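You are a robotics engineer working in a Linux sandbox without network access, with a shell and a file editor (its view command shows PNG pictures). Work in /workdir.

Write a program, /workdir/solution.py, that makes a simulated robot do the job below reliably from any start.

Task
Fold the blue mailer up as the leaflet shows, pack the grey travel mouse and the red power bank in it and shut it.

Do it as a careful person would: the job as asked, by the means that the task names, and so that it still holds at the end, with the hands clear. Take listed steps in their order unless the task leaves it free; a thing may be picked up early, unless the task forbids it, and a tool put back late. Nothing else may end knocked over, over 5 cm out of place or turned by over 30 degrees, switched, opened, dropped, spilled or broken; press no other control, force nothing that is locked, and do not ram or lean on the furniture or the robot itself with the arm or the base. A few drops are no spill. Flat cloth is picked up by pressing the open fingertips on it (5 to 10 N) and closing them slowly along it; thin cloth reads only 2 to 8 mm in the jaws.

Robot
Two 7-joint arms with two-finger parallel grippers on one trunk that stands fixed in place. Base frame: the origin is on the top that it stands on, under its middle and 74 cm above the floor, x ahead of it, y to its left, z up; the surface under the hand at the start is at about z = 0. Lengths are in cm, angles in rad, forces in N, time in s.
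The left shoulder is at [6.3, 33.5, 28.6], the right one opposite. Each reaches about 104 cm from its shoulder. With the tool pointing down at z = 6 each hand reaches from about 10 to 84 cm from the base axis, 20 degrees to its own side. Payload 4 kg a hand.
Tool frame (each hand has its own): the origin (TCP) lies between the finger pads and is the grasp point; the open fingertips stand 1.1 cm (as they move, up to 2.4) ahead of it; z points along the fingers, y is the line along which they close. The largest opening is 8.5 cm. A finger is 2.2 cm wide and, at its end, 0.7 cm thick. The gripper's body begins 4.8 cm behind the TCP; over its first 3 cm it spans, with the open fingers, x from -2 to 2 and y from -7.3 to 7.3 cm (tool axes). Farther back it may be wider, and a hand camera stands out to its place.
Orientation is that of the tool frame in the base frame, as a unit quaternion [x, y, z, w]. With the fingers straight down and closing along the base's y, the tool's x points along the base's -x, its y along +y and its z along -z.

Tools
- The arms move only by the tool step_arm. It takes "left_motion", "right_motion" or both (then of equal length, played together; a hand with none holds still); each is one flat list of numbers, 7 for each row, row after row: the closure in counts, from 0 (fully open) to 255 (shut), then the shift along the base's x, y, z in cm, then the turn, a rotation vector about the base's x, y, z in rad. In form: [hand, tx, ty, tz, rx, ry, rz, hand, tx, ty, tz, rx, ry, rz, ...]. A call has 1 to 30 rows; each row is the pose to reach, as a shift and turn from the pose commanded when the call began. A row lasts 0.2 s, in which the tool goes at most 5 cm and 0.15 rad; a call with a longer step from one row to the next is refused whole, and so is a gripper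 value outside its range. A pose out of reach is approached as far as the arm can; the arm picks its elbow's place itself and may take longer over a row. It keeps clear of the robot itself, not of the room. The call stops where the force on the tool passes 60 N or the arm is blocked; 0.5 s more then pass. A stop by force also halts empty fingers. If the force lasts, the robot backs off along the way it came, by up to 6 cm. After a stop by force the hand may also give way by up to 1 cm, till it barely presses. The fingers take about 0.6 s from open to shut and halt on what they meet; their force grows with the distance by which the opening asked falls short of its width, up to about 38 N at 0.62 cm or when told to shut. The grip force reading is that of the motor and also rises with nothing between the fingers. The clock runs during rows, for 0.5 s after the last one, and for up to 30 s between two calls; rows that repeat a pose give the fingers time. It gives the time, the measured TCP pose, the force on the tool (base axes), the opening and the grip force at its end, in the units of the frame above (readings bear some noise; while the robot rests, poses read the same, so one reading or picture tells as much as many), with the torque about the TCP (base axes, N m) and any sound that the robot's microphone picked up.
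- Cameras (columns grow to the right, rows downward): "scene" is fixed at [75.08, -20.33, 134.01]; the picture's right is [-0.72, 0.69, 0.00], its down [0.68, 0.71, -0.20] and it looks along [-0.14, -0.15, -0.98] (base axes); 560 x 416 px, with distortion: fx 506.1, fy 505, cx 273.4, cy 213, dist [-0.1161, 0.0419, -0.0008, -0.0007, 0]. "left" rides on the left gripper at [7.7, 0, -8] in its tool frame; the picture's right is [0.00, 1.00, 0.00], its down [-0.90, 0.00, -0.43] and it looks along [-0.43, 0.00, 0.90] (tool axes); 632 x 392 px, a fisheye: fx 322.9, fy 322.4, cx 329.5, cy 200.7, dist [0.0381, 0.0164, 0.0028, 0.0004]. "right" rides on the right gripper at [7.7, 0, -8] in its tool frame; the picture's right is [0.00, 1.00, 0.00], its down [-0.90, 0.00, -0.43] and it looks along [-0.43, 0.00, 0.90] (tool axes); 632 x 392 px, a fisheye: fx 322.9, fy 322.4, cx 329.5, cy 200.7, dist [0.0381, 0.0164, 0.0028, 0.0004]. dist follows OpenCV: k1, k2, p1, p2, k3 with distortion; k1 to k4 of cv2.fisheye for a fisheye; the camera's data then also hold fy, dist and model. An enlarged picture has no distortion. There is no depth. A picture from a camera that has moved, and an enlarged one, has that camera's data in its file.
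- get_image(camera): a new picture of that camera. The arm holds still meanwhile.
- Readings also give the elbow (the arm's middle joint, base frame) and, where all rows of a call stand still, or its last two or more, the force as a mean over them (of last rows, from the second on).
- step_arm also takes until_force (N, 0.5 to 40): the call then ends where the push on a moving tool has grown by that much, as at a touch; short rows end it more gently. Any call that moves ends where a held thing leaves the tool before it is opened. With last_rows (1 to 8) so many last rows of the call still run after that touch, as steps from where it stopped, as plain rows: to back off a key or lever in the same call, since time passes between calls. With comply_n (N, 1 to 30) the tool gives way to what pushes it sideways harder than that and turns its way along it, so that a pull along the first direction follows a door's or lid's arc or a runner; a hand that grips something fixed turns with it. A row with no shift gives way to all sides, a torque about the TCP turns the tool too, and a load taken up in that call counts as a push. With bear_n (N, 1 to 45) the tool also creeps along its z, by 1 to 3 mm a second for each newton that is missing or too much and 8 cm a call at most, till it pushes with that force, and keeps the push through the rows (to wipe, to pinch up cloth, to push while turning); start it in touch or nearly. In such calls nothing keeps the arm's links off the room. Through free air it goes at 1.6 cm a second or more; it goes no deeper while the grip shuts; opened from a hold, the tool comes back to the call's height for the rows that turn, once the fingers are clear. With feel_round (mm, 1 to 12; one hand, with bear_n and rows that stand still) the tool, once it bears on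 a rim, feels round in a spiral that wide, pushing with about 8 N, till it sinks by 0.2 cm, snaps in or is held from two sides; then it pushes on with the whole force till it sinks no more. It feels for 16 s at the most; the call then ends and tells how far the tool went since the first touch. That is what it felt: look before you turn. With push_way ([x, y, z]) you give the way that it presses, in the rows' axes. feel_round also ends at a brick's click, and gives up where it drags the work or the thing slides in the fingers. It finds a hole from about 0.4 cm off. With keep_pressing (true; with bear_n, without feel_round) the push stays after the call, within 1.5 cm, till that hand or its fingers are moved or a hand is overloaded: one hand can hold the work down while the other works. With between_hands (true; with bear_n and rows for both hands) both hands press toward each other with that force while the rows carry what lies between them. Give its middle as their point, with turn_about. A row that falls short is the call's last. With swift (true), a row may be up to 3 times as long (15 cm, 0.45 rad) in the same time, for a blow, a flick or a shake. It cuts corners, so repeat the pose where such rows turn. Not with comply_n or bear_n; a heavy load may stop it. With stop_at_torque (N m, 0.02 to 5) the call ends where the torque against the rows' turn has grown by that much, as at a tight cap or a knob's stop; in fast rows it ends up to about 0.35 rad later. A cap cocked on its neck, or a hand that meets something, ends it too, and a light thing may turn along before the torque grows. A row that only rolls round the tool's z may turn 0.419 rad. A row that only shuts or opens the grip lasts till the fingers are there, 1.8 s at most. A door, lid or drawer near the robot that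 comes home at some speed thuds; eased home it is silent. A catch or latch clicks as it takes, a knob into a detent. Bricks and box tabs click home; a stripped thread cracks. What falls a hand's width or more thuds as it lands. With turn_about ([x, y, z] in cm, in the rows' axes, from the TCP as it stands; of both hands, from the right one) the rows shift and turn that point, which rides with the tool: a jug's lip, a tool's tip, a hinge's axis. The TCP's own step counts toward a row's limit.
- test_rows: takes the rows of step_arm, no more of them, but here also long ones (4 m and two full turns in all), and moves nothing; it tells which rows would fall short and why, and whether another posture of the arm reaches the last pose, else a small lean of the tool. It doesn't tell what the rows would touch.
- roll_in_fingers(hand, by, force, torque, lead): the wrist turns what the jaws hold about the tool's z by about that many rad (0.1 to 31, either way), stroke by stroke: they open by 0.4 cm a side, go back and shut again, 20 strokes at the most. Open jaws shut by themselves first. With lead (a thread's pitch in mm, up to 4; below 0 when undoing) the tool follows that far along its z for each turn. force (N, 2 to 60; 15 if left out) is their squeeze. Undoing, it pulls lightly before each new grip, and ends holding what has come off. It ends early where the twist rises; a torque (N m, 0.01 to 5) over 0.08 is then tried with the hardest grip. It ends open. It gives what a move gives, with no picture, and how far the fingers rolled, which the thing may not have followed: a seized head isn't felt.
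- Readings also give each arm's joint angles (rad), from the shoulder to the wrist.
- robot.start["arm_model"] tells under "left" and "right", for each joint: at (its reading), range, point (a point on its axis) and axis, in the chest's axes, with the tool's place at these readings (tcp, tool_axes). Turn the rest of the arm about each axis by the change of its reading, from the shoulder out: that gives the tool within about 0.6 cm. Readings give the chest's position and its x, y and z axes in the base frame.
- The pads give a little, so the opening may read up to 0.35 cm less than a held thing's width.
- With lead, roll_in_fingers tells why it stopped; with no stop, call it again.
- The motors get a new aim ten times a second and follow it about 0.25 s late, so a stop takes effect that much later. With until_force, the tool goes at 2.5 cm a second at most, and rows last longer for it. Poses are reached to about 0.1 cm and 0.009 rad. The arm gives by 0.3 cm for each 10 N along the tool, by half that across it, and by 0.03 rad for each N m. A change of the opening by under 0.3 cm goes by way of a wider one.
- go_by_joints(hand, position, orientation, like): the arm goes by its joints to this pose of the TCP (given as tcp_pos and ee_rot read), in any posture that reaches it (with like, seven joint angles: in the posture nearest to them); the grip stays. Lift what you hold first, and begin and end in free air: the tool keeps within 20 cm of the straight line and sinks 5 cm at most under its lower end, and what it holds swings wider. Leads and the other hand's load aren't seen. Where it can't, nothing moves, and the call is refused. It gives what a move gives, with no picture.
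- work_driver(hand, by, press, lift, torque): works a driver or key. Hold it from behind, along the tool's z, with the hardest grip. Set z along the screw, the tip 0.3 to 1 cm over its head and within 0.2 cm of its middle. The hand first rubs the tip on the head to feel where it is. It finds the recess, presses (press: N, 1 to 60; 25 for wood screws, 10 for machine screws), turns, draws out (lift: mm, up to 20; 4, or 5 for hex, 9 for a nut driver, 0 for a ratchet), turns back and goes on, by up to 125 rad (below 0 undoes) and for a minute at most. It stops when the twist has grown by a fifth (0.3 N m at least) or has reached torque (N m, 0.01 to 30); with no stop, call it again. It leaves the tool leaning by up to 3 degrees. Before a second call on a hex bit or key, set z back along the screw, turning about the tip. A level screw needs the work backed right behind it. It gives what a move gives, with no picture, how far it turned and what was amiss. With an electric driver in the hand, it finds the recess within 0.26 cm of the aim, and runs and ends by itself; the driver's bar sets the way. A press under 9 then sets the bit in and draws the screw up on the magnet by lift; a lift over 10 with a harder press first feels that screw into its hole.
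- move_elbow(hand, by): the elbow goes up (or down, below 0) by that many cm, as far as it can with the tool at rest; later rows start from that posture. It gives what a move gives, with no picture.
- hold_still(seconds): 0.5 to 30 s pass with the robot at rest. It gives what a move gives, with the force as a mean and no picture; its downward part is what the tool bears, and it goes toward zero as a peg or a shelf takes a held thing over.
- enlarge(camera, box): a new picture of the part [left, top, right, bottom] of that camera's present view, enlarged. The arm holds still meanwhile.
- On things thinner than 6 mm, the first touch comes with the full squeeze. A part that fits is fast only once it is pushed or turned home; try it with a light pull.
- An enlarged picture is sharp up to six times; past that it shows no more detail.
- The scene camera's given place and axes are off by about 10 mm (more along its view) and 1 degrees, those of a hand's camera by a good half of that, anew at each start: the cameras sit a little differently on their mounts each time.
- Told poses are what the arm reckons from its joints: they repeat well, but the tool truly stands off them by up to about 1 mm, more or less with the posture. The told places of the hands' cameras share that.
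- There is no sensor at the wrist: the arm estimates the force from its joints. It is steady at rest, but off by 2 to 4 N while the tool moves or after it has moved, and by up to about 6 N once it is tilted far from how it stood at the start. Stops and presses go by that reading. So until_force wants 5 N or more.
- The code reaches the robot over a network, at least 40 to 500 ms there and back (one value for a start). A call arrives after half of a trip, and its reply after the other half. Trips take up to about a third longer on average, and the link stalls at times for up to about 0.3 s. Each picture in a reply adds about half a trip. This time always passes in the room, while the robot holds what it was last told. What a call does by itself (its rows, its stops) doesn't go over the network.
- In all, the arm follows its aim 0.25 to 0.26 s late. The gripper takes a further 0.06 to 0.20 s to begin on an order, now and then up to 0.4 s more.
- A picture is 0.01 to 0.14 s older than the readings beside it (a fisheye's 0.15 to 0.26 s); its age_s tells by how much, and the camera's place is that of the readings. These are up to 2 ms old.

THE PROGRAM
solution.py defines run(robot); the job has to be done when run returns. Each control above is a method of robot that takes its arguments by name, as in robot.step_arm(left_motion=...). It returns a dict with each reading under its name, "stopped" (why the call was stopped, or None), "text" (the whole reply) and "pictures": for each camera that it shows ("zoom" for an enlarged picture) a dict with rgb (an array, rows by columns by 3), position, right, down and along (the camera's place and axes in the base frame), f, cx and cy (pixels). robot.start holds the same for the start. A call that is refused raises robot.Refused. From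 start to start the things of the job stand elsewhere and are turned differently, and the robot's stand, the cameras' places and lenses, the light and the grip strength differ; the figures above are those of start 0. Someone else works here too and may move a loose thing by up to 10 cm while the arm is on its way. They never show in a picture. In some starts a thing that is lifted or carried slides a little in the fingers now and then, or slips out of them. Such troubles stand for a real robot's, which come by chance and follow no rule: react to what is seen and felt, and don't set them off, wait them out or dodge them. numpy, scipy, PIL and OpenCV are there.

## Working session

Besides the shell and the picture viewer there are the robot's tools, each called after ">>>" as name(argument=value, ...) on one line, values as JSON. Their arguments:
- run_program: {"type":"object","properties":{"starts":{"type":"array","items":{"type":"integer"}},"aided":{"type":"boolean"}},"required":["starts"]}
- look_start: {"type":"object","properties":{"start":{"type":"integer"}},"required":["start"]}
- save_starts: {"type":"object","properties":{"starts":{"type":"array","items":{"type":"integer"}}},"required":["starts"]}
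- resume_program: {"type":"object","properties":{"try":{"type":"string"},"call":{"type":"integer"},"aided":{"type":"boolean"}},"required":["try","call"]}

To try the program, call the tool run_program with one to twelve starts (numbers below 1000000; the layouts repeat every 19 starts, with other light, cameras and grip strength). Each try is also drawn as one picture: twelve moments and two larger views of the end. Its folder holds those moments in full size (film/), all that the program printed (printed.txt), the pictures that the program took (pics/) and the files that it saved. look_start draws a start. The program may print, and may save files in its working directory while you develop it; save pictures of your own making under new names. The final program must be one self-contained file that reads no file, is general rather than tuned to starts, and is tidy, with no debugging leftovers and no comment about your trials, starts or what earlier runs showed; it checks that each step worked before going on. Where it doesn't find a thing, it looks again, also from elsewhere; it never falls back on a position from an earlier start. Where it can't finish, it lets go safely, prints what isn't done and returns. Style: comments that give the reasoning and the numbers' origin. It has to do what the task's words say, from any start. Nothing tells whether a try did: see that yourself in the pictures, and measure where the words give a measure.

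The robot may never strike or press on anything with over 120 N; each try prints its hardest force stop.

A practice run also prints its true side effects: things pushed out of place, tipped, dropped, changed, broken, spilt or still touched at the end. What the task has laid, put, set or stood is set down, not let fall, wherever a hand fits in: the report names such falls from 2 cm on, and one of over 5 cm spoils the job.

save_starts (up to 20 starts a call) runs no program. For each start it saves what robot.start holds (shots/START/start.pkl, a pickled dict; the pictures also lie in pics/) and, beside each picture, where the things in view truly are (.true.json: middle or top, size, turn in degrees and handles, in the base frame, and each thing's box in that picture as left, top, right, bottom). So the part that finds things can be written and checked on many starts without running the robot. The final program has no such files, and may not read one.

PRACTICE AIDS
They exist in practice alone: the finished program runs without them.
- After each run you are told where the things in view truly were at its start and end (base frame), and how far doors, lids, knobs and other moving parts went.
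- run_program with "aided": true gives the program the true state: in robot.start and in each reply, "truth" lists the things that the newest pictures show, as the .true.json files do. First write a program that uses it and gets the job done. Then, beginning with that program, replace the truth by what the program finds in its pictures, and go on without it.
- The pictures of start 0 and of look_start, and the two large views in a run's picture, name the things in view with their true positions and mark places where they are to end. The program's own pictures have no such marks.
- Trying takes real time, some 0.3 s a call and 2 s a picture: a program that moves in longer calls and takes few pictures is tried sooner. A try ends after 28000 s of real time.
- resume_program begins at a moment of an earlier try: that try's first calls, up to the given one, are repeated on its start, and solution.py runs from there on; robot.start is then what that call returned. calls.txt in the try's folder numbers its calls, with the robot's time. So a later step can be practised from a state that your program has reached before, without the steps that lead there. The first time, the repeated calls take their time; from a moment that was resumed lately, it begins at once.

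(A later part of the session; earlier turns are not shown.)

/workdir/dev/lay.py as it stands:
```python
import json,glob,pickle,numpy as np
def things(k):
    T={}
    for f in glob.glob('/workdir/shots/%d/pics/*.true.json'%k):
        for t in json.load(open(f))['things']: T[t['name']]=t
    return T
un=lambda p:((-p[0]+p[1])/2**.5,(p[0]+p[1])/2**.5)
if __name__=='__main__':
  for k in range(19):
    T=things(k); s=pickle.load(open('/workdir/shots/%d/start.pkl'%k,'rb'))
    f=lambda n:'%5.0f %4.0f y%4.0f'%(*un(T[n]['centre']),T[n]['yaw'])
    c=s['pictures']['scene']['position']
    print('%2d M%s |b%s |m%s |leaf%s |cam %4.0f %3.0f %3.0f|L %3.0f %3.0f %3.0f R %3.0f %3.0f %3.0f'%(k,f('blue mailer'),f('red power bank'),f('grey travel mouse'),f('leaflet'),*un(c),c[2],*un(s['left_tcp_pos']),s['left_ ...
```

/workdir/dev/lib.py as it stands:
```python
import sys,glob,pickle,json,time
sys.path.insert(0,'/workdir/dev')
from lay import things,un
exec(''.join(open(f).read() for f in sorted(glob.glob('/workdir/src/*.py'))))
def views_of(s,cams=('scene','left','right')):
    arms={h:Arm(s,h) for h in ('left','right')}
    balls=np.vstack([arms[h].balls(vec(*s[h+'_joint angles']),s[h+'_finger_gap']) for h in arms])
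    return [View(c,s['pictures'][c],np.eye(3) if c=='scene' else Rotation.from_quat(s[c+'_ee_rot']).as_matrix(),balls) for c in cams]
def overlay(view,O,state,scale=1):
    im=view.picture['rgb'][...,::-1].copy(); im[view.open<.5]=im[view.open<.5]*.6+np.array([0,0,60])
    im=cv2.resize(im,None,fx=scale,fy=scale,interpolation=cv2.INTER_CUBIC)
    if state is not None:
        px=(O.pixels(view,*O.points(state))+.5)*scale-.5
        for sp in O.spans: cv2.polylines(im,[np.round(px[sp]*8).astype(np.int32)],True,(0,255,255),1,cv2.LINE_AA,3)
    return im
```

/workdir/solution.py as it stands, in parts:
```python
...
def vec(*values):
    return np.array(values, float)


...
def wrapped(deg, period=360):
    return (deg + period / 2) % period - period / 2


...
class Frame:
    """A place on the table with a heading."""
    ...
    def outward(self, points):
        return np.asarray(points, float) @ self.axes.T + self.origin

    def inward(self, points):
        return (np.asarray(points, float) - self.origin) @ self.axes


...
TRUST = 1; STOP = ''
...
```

```bash
cd /workdir; grep -n "def st_roll" -A32 dev/st2.py | head -90; cat sx.py; ls runs/045*/ | head -30
```

```text
32:def st_roll(b, s):
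33-    h = WORK[s]; name = SIDE[s] + ' outer'
34-    b.go(**{h: [push_way(name, s * 16, 0, tilt(70, OUT[s], -Y), a) for a in (40, 55, 70, 86)]}, step=1)
35-    p, R, g = roll_way(s, 15, 5, 1.2, 3)
36-    b.go(**{h: [(p + V(s * 1.2, 0, 0), R, g)]}, step=1); b.show('open')
37-    for part in (((15, 5, 1.2, 3), (35, 5, 1.2, 3), (55, 5, 1.4, 3)), ((70, 8, 2.2, 3), (75, 20, 3.3), (75, 40, 3.9), (75, 60, 4)), ((72, 80, 3.7), (68, 100, 3.3), (66, 112, 3.1))):
38-        ok = b.go(**{h: [roll_way(s, *a) for a in part]}, step=0.5); fine(b, s, 'roll%d' % sum(part[-1][:2]))
39-        if not ok or b.force(h)[2] > 25: raise Halt()
40-    R = tilt(0, 0, -Y); W = lambda z, g: ((s * 9.5, 0, z), R, g)
41-    b.go(**{h: [W(3.3, 0)] * 4}); fine(b, s, 'shut')
42-    b.go(**{h: [W(1.1, 0)]}, step=0.3); fine(b, s, 'drag')
43-    if 'click' not in b.r['text']: raise Halt()
44-    b.go(**{h: [W(1.6, 0), W(1.6, 2.5), W(1.6, 2.5), W(8, 2.5)]})
45-    b.go(**{h: [W(8, 0), W(8, 0), W(7, 0)]})
46-    b.go(**{h: [W(5.8, 0)]}, step=0.3); fine(b, s, 'home')
47-    b.go(**{h: [W(8, 0), W(8, 2.5), W(8, 2.5)]})
48-def roll_at(s, top, inner, r, lam):
49-    n = SIDE[s]; B = spot({n + ' outer': 90, n + ' top': top, n + ' inner': inner}, n + ' inner', s * (16.82 + r), 0, 0)
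50-    a = math.radians(lam); g = max(1.2, (10.05 - s * B[0]) / math.cos(a))
51-    return (B + g / 2 * V(s * math.cos(a), 0, -math.sin(a)), tilt(lam, OUT[s], -Y), g)
52:def st_roll(b, s):
53-    h = WORK[s]; name = SIDE[s] + ' outer'
54-    b.go(**{h: [push_way(name, s * x, 0, tilt(70, OUT[s], -Y), a) for a, x in ((25, 20.5), (45, 20.5), (65, 20.5), (78, 19), (86, 18))]}, step=1); fine(b, s, 'raise')
55-    for part in (((5, 0, 1.8, 72), (30, 0, 1.8, 65)), ((60, 0, 2, 55), (85, 5, 2.8, 40)), ((95, 20, 3.3, 20), (95, 35, 4, 5), (95, 52, 5.6, 0))):
56-        ok = b.go(**{h: [roll_at(s, *a) for a in part]}, step=0.5); fine(b, s, 'roll%d' % sum(part[-1][:2]))
57-        if not ok or b.force(h)[2] > 25: raise Halt()
58-    R = tilt(0, 0, -Y); W = lambda z, g: ((s * (10.05 - max(g, 1) / 2), 0, z), R, g)
59-    b.go(**{h: [W(1.3, g) for g in (3.5, 3, 2.5, 2, 1.5, 1, 0, 0, 0)]}); fine(b, s, 'shut')
60-    if 'click' not in b.r['text']:
61-        b.go(**{h: [W(-0.9, 0)]}, step=0.3); fine(b, s, 'drag')
62-    if 'click' not in b.r['text']: raise Halt()
63-    b.go(**{h: [W(1.0, 0), W(1.0, 2.5), W(1.0, 2.5), W(8, 2.5)]})
64-    b.go(**{h: [W(8, 0), W(8, 0), W(7, 0)]})
65-    b.go(**{h: [W(5.8, 0)]}, step=0.3); fine(b, s, 'home')
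66-    b.go(**{h: [W(8, 0), W(8, 2.5), W(8, 2.5)]})
67-def hold_end(b, s):
68-    h = WORK[s]; R = tilt(20, -90, -Y); W = lambda up, g: (V(s * 9.5, -2.5, 3) - up * R[:, 2], R, g)
69-    b.go(**{h: [((s * 20, -6, 14), R, 3), W(7, 3), W(0, 3), W(0, 0), W(0, 0), W(-0.4, 0)]}); b.show('hold')
70-def unhold_end(b, s):
71-    h = WORK[s]; R = tilt(20, -90, -Y); W = lambda up, g: (V(s * 9.5, -2.5, 3) - up * R[:, 2], R, g)
72-    b.go(**{h: [W(0, 0), W(0, 3), W(0, 3), W(7, 3), ((s * 20, -6, 14), R, 3)]})
73-def st_wing(b, s):
74-    h = WORK[s]; p, R, g = wing_way(s, 0)
75-    b.go(**{h: [((s * 22, 3, 16), R, g), ((s * 21, 12, 14), R, g), (p + Y * 2.5, R, g)]})
76-    b.go(**{h: [wing_way(s, a) for a in range(0, 166, 15)]}, step=0.7); b.show('wing165')
77-    p, R, g = wing_way(s, 180); p[1] = 5.8
78-    b.go(**{h: [(p, R, 0)] * 4}); b.show('flat')
79-    b.go(**{h: [wing_way(s, a, r=4.2) for a in (165, 150, 135, 120, 110, 100, 95, 90, 85, 80)]}, step=0.5); b.show('eased')
80-    p, R, g = wing_way(s, 80)
81-    b.go(**{h: [(p - 0.5 * Y - 12 * R[:, 2], R, g + 1)]}); b.show('rel', 'scene')
82-def lid_grip(L, T, d, r, x=-1, more=0, lean=None):
83-    fold = {**BOX, 'lid': L, 'tuck': T}
84-    A = spot(fold, 'lid', x, 23.67 - d, 0); B = spot(fold, 'tuck', x, 23.67 + r, 0)
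# python3 sx.py RUN labels -> pics/s.png : enlarged x-z views (left half if no R arg)
import sys,glob,cv2,numpy as np
d=sorted(glob.glob('runs/%03d_*'%int(sys.argv[1])))[0]; fs=sorted(glob.glob(d+'/snap_*.png'))
x0={'L':60,'R':220,'Y':600}[sys.argv[2]]
sel=[f for f in fs if any(f.endswith('_'+a+'.png') or (a.isdigit() and 'snap_%03d'%int(a) in f) for a in sys.argv[3:])][-6:]
t=[cv2.resize(cv2.imread(f)[0:290,x0:x0+250],None,fx=1.4,fy=1.4) for f in sel]
while len(t)%3: t.append(t[0]*0+255)
cv2.imwrite('pics/s.png',np.vstack([np.hstack(t[i:i+3]) for i in range(0,len(t),3)])); print([f.split('/')[-1] for f in sel])
boxed.pkl
calls.txt
film
film.png
pics
printed.txt
snap_064_resumed.png
snap_065_round.png
snap_066_raise.png
snap_067_roll30.png
snap_068_roll90.png
snap_069_roll147.png
snap_070_shut.png
snap_071_drag.png
snap_072_home.png
snap_073_left.png
snap_074_beside.png
snap_075_pinch.png
snap_076_turned.png
snap_077_rel.png
snap_078_behind.png
snap_079_wing45.png
snap_080_wing90.png
snap_081_wing165.png
snap_082_flat.png
snap_083_rel.png
snap_084_hold.png
snap_085_behind.png
snap_086_wing45.png
snap_087_wing90.png
```

```bash
cd /workdir; head -40 runs/045*/printed.txt | cut -c1-200; echo ....; grep -n -A16 "roll30\|roll20" runs/039*/printed.txt | head -50 | cut -c1-200; python3 sx.py 55 L 128 129 130 131 132 133
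```

```text
resumed: liw=96 lwt=85 |M -0.2,0.2,0.2 y+0 t0
round: bw=90 l=-1 |M 0.0,0.2,0.2 y+0 t0 |L 20.9,-0.0,3.5 F0,-4,2 g0.0 s27 q118,-95,46,98 |R -9.5,0.1,3.0 F-0,0,1 g1.0 s7 q112,-14,34,16
raise: rbe=89 rfe=89 row=85 |M 0.0,0.2,0.2 y+0 t0 |L 10.9,-0.0,8.2 F2,-6,1 g0.0 s31 q116,-109,42,97
      [85.0, 2.2, -3.8] tab [11.16 13.46]
roll30: riw=12 row=90 rwt=13 |M -0.1,0.2,0.2 y+0 t0 |L 9.5,-0.0,7.4 F2,-4,3 g3.1 s30 q114,-112,36,95
      [90.4, 13.4, 12.1] tab [ 6.84 12.87]
roll90: rwt=76 |M 0.0,0.2,0.2 y+0 t0 |L 8.2,-0.0,5.2 F1,-4,4 g4.8 s51 q104,-103,-16,79
      [90.2, 76.0, 10.9] tab [2.78 6.94]
roll147: riw=45 rwt=99 |M 0.0,0.2,0.2 y+0 t0 |L 8.0,0.1,1.8 F-1,0,6 g4.2 s52 q66,-125,-71,94
      [90.3, 99.1, 44.6] tab [5.38 1.17]
shut: riw=109 rwt=71 |M 0.0,0.2,0.2 y+0 t0 |L 9.5,-0.1,1.5 F-0,-2,2 g0.9 s51 q69,-125,-70,94
      [90.0, 70.7, 109.4] tab [9.22 0.28]
  >> heard: click, click
drag: riw=100 rwt=81 |M 0.0,0.2,0.2 y+0 t0 |L 9.5,-0.1,1.2 F8,4,37 g0.9 s51 q69,-124,-70,93
      [90.2, 80.8, 99.6] tab [9.22 0.17]
home: riw=98 |M 0.0,0.2,0.2 y+0 t0 |L 9.4,-0.0,6.6 F1,-1,13 g0.0 s52 q68,-127,-74,95
      [90.4, 81.4, 97.9] tab [9.1  0.16]
left:  |M 0.0,0.1,0.2 y+0 t0 |L 20.0,-4.0,14.0 F-2,-3,0 g2.5 s51 q76,-131,-78,102
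MARK boxed 135 t297
beside:  |M 0.0,0.1,0.2 y+0 t0 |L 18.9,5.9,22.5 F0,-6,0 g4.0 s-17 q135,-103,99,175
pinch: l=2 |M 0.0,0.1,0.2 y+0 t0 |L 5.0,5.9,20.5 F-1,-3,-0 g0.3 s-11 q124,-125,88,167
turned: bw=88 l=-4 rlw=-5 tf=114 |M -0.2,-0.6,0.2 y-2 t0 |L 5.1,4.1,17.1 F3,5,4 g0.3 s3 q108,-109,89,65 |R -9.7,-0.3,2.9 F-3,-6,8 g1.0 s7 q110,-15,36,16
rel: l=-2 rlw=-1 tf=58 |M 0.1,-0.0,0.2 y+0 t0 |L 18.9,2.1,20.5 F-2,-7,1 g3.0 s-11 q120,-95,96,116 |R -9.4,-0.1,2.9 F0,-2,9 g1.0 s7 q112,-14,34,16
behind:  |M 0.1,-0.0,0.2 y+0 t0 |L 12.4,11.3,11.6 F2,-4,2 g4.2 s97 q136,-33,-40,130
wing45: rlw=43 |M -0.0,-0.2,0.2 y-1 t0 |L 11.8,5.8,11.7 F1,-1,2 g4.3 s91 q127,-41,-27,136
wing90: rlw=87 |M -0.0,-0.1,0.2 y-1 t0 |L 9.3,4.1,11.7 F3,-2,1 g4.3 s89 q121,-42,-24,136
wing165: l=1 rlw=165 tf=42 |M -0.2,-0.2,0.3 y-1 t1 |L 5.2,5.5,11.6 F5,-2,0 g1.2 s92 q120,-39,-30,133 |R -9.7,-0.2,2.9 F-4,-3,8 g1.0 s7 q112,-14,34,16
flat: rlw=172 |M -0.2,-0.1,0.3 y+0 t1 |L 5.0,5.8,11.7 F5,-4,0 g0.8 s93 q120,-38,-31,132
rel: bw=84 l=-1 rlw=78 |M 0.0,0.0,0.2 y+0 t1 |L 17.9,4.3,16.9 F-1,-5,-2 g5.0 s79 q129,-51,-13,137 |R -9.5,-0.1,2.9 F-0,1,10 g1.0 s7 q113,-14,32,16
hold: l=30 riw=94 rlw=80 rwt=86 |M -0.1,0.5,1.9 y-1 t17 |L 9.4,-1.6,3.7 F2,-4,18 g1.0 s66 q63,-116,-81,95 |R -19.9,-3.9,14.0 F-0,1,-0 g2.5 s8 q95,-10,56,24
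behind: llw=4 |M -0.1,0.5,1.8 y+0 t16 |R -12.5,11.2,11.7 F-1,4,0 g4.2 s-19 q102,-26,78,152
  >> right hand out of reach, approached as far as the arm can: row 1
  elbow raised -28 -25
wing45: liw=94 llw=35 |M 0.0,0.1,1.8 y+1 t15 |L 9.6,-1.6,3.6 F5,-3,17 g1.0 s66 q63,-117,-81,94 |R -12.0,5.9,11.7 F-5,7,-1 g4.4 s-14 q95,-33,82,152
wing90: llw=37 lwt=87 rlw=82 |M 0.1,-0.0,2.0 y+2 t15 |L 9.8,-1.8,3.5 F10,-4,16 g1.0 s67 q64,-117,-81,94 |R -10.0,4.2,11.7 F-15,9,1 g4.7 s-15 q96,-35,80,150
wing165: liw=90 llw=40 lwt=90 rlw=85 |M 1.5,-0.3,2.1 y-1 t15 |L 11.1,-2.6,3.4 F32,-10,20 g1.0 s67 q65,-117,-80,97 |R -7.7,5.2,11.9 F-44,12,12 g3.4 s-16 q101,-36,76,152
flat: llw=42 |M 1.5,-0.1,2.2 y-2 t15 |R -7.5,5.6,11.9 F-46,12,12 g3.4 s-16 q102,-36,75,153
rel: llw=22 rlw=81 |M -0.4,0.3,1.9 y+0 t17 |L 9.2,-1.6,3.7 F-1,-5,16 g0.9 s66 q63,-116,-81,94 |R -17.9,4.2,16.9 F0,3,-1 g4.9 s-14 q83,-32,94,145
MARK wings 159 t368
....
['snap_128.png', 'snap_129.png', 'snap_130.png', 'snap_131.png', 'snap_132.png', 'snap_133.png']
```

View /workdir/pics/s.png

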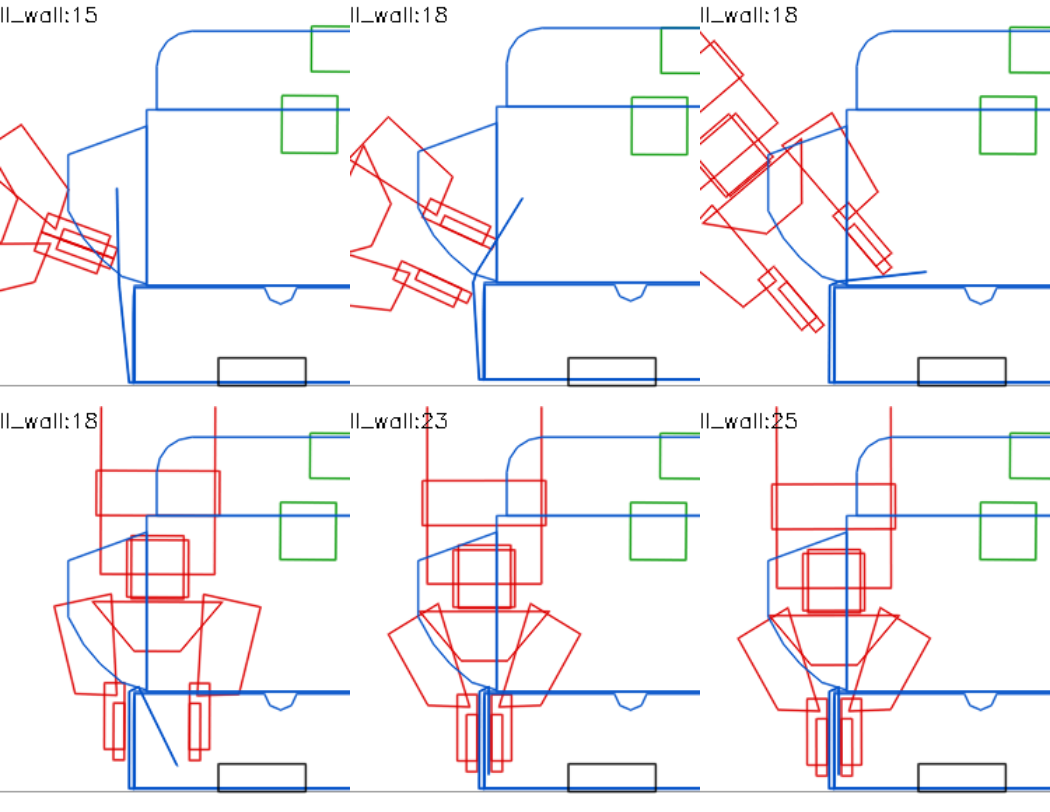

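```bash
cd /workdir
cd dev; python3 - <<'EOF'
from lib import *
tab=Frame(vec(1,1,0)*32.2/2**.5,135); W=Frame(tab.outward((-48,15.5,0)),95)
for k in range(19):
    T=things(k); f=lambda n:'%4.0f %3.0f y%4.0f'%(*un(T[n]['centre']),T[n]['yaw']-135)
    b=T['red power bank']; l=T['leaflet']; foot=Frame(l['centre'],l['yaw'])
    print(k,'bank',f('red power bank'),'inM %3.0f %3.0f y%4.0f'%(*W.inward(b['centre'])[:2],wrapped(b['yaw']-95,180)),'dR %.0f'%np.hypot(*(vec(*b['centre'][:2])-(6.3,-33.5))),'inLeaf %3.0f %3.0f'%tuple(foot.inward(b['centre'])[:2]),'| mouse',f('grey travel mouse'),'| leaf',f('leaflet'))
print(l['size'],b['size'])
EOF
tail -22 ../runs/053*/solution.py | cut -c1-220
```

```text
0 bank  -45  -6 y-262 inM -12  19 y -42 dR 21 inLeaf  20 -21 | mouse  -92   2 y-175 | leaf  -66 -26 y   3
1 bank  -42  -9 y  42 inM -12  23 y  82 dR 17 inLeaf  18 -19 | mouse  -90  -6 y -32 | leaf  -61 -27 y   2
2 bank  -44  -2 y  27 inM  -9  17 y  67 dR 24 inLeaf  25 -25 | mouse  -89  -8 y-299 | leaf  -70 -26 y   3
3 bank  -46  -4 y-127 inM -12  18 y -87 dR 23 inLeaf  17 -24 | mouse  -91  -2 y -30 | leaf  -62 -28 y   0
4 bank  -45   2 y-241 inM  -7  13 y -21 dR 27 inLeaf  26 -28 | mouse  -88  -3 y -37 | leaf  -70 -27 y  -3
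5 bank  -46 -13 y  -6 inM -17  24 y  34 dR 18 inLeaf  32 -15 | mouse  -86  -2 y-133 | leaf  -77 -28 y   0
6 bank  -44  -3 y   9 inM -10  18 y  49 dR 23 inLeaf  26 -22 | mouse  -89  -4 y-306 | leaf  -69 -25 y  -1
7 bank  -38   2 y -97 inM  -2  18 y -57 dR 23 inLeaf  27 -25 | mouse  -88  -5 y  29 | leaf  -63 -25 y  -4
8 bank  -45 -11 y -68 inM -15  23 y -28 dR 19 inLeaf  16 -16 | mouse  -89  -5 y-123 | leaf  -61 -27 y  -1
9 bank  -43  -1 y -93 inM  -8  16 y -53 dR 24 inLeaf  19 -26 | mouse  -94  -7 y-211 | leaf  -62 -27 y  -1
10 bank  -50 -14 y-309 inM -21  22 y -89 dR 23 inLeaf  27 -12 | mouse  -88  -7 y -53 | leaf  -77 -25 y   0
11 bank  -43   0 y-157 inM  -7  16 y  63 dR 25 inLeaf  21 -27 | mouse  -89   3 y  11 | leaf  -64 -27 y   0
12 bank  -39   4 y-295 inM  -2  15 y -75 dR 26 inLeaf  27 -30 | mouse  -90   1 y -75 | leaf  -68 -25 y   2
13 bank  -40  -6 y-119 inM  -9  22 y -79 dR 18 inLeaf  28 -20 | mouse  -91  -1 y  36 | leaf  -68 -26 y  -2
14 bank  -39   1 y-167 inM  -3  17 y  53 dR 23 inLeaf  23 -28 | mouse  -86  -6 y  21 | leaf  -63 -27 y   1
15 bank  -46  -1 y-273 inM -10  15 y -53 dR 26 inLeaf  21 -25 | mouse  -88  -4 y -43 | leaf  -67 -27 y  -2
16 bank  -45  -1 y-272 inM  -9  15 y -52 dR 25 inLeaf  17 -26 | mouse  -89   3 y-100 | leaf  -63 -27 y   1
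17 bank  -43  -5 y-135 inM -10  20 y  85 dR 21 inLeaf  34 -23 | mouse  -93  -7 y-110 | leaf  -78 -27 y   2
18 bank  -46  -9 y-101 inM -15  21 y -61 dR 21 inLeaf  30 -16 | mouse  -88  -5 y-182 | leaf  -75 -26 y  -2
[42.0, 19.3, 26.5] [6.6, 4.2, 1.8]
import numpy as np, math
from scipy.spatial.transform import Rotation as Ro
def run(robot):
    def T(u,n,z): return np.array([(n-u)/2**.5,(n+u)/2**.5,z])
    def aim(z,c):
        z=z/np.linalg.norm(z); x=c-z*(z@c); x/=np.linalg.norm(x); return np.column_stack([x,np.cross(z,x),z])
    def show(l,r):
        m=[t for t in r['truth'] if 'mouse' in t['name']]
        print(l,r.get('right_tcp_pos'),r.get('right_contact_force'),[(t['centre'],t['yaw'],t['tilt']) for t in m])
    a=math.radians(40)
    R=aim(T(-math.sin(a),0,-math.cos(a)),T(-1,0,0))
    low=T(-92.2-1.0,2.1,2.1); tip=low+1.1*R[:,0]; p=tip-2.4*R[:,2]
    r=robot.go_by_joints(hand='right',position=(p+T(8,0,12)).tolist(),orientation=Ro.from_matrix(R).as_quat().tolist())
    r=robot.step_arm(right_motion=[x for k in (1,2,3,4) for x in (255,*T(-2*k,0,-2.7*k),0,0,0)])
    r=robot.get_image(camera='right'); show('over',r)
    r=robot.step_arm(right_motion=[x for k in range(1,8) for x in (255,*T(0,0,-.2*k),0,0,0)]); show('on',r)
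    for _ in range(3):
        r=robot.step_arm(right_motion=[x for k in range(1,5) for x in (255,*T(.5*k,0,0),0,0,0)]); show('drag',r)
    r=robot.step_arm(right_motion=[x for k in range(1,5) for x in (255,*T(0,0,2*k),0,0,0)]); 
    r=robot.get_image(camera='right'); show('up',r)
```

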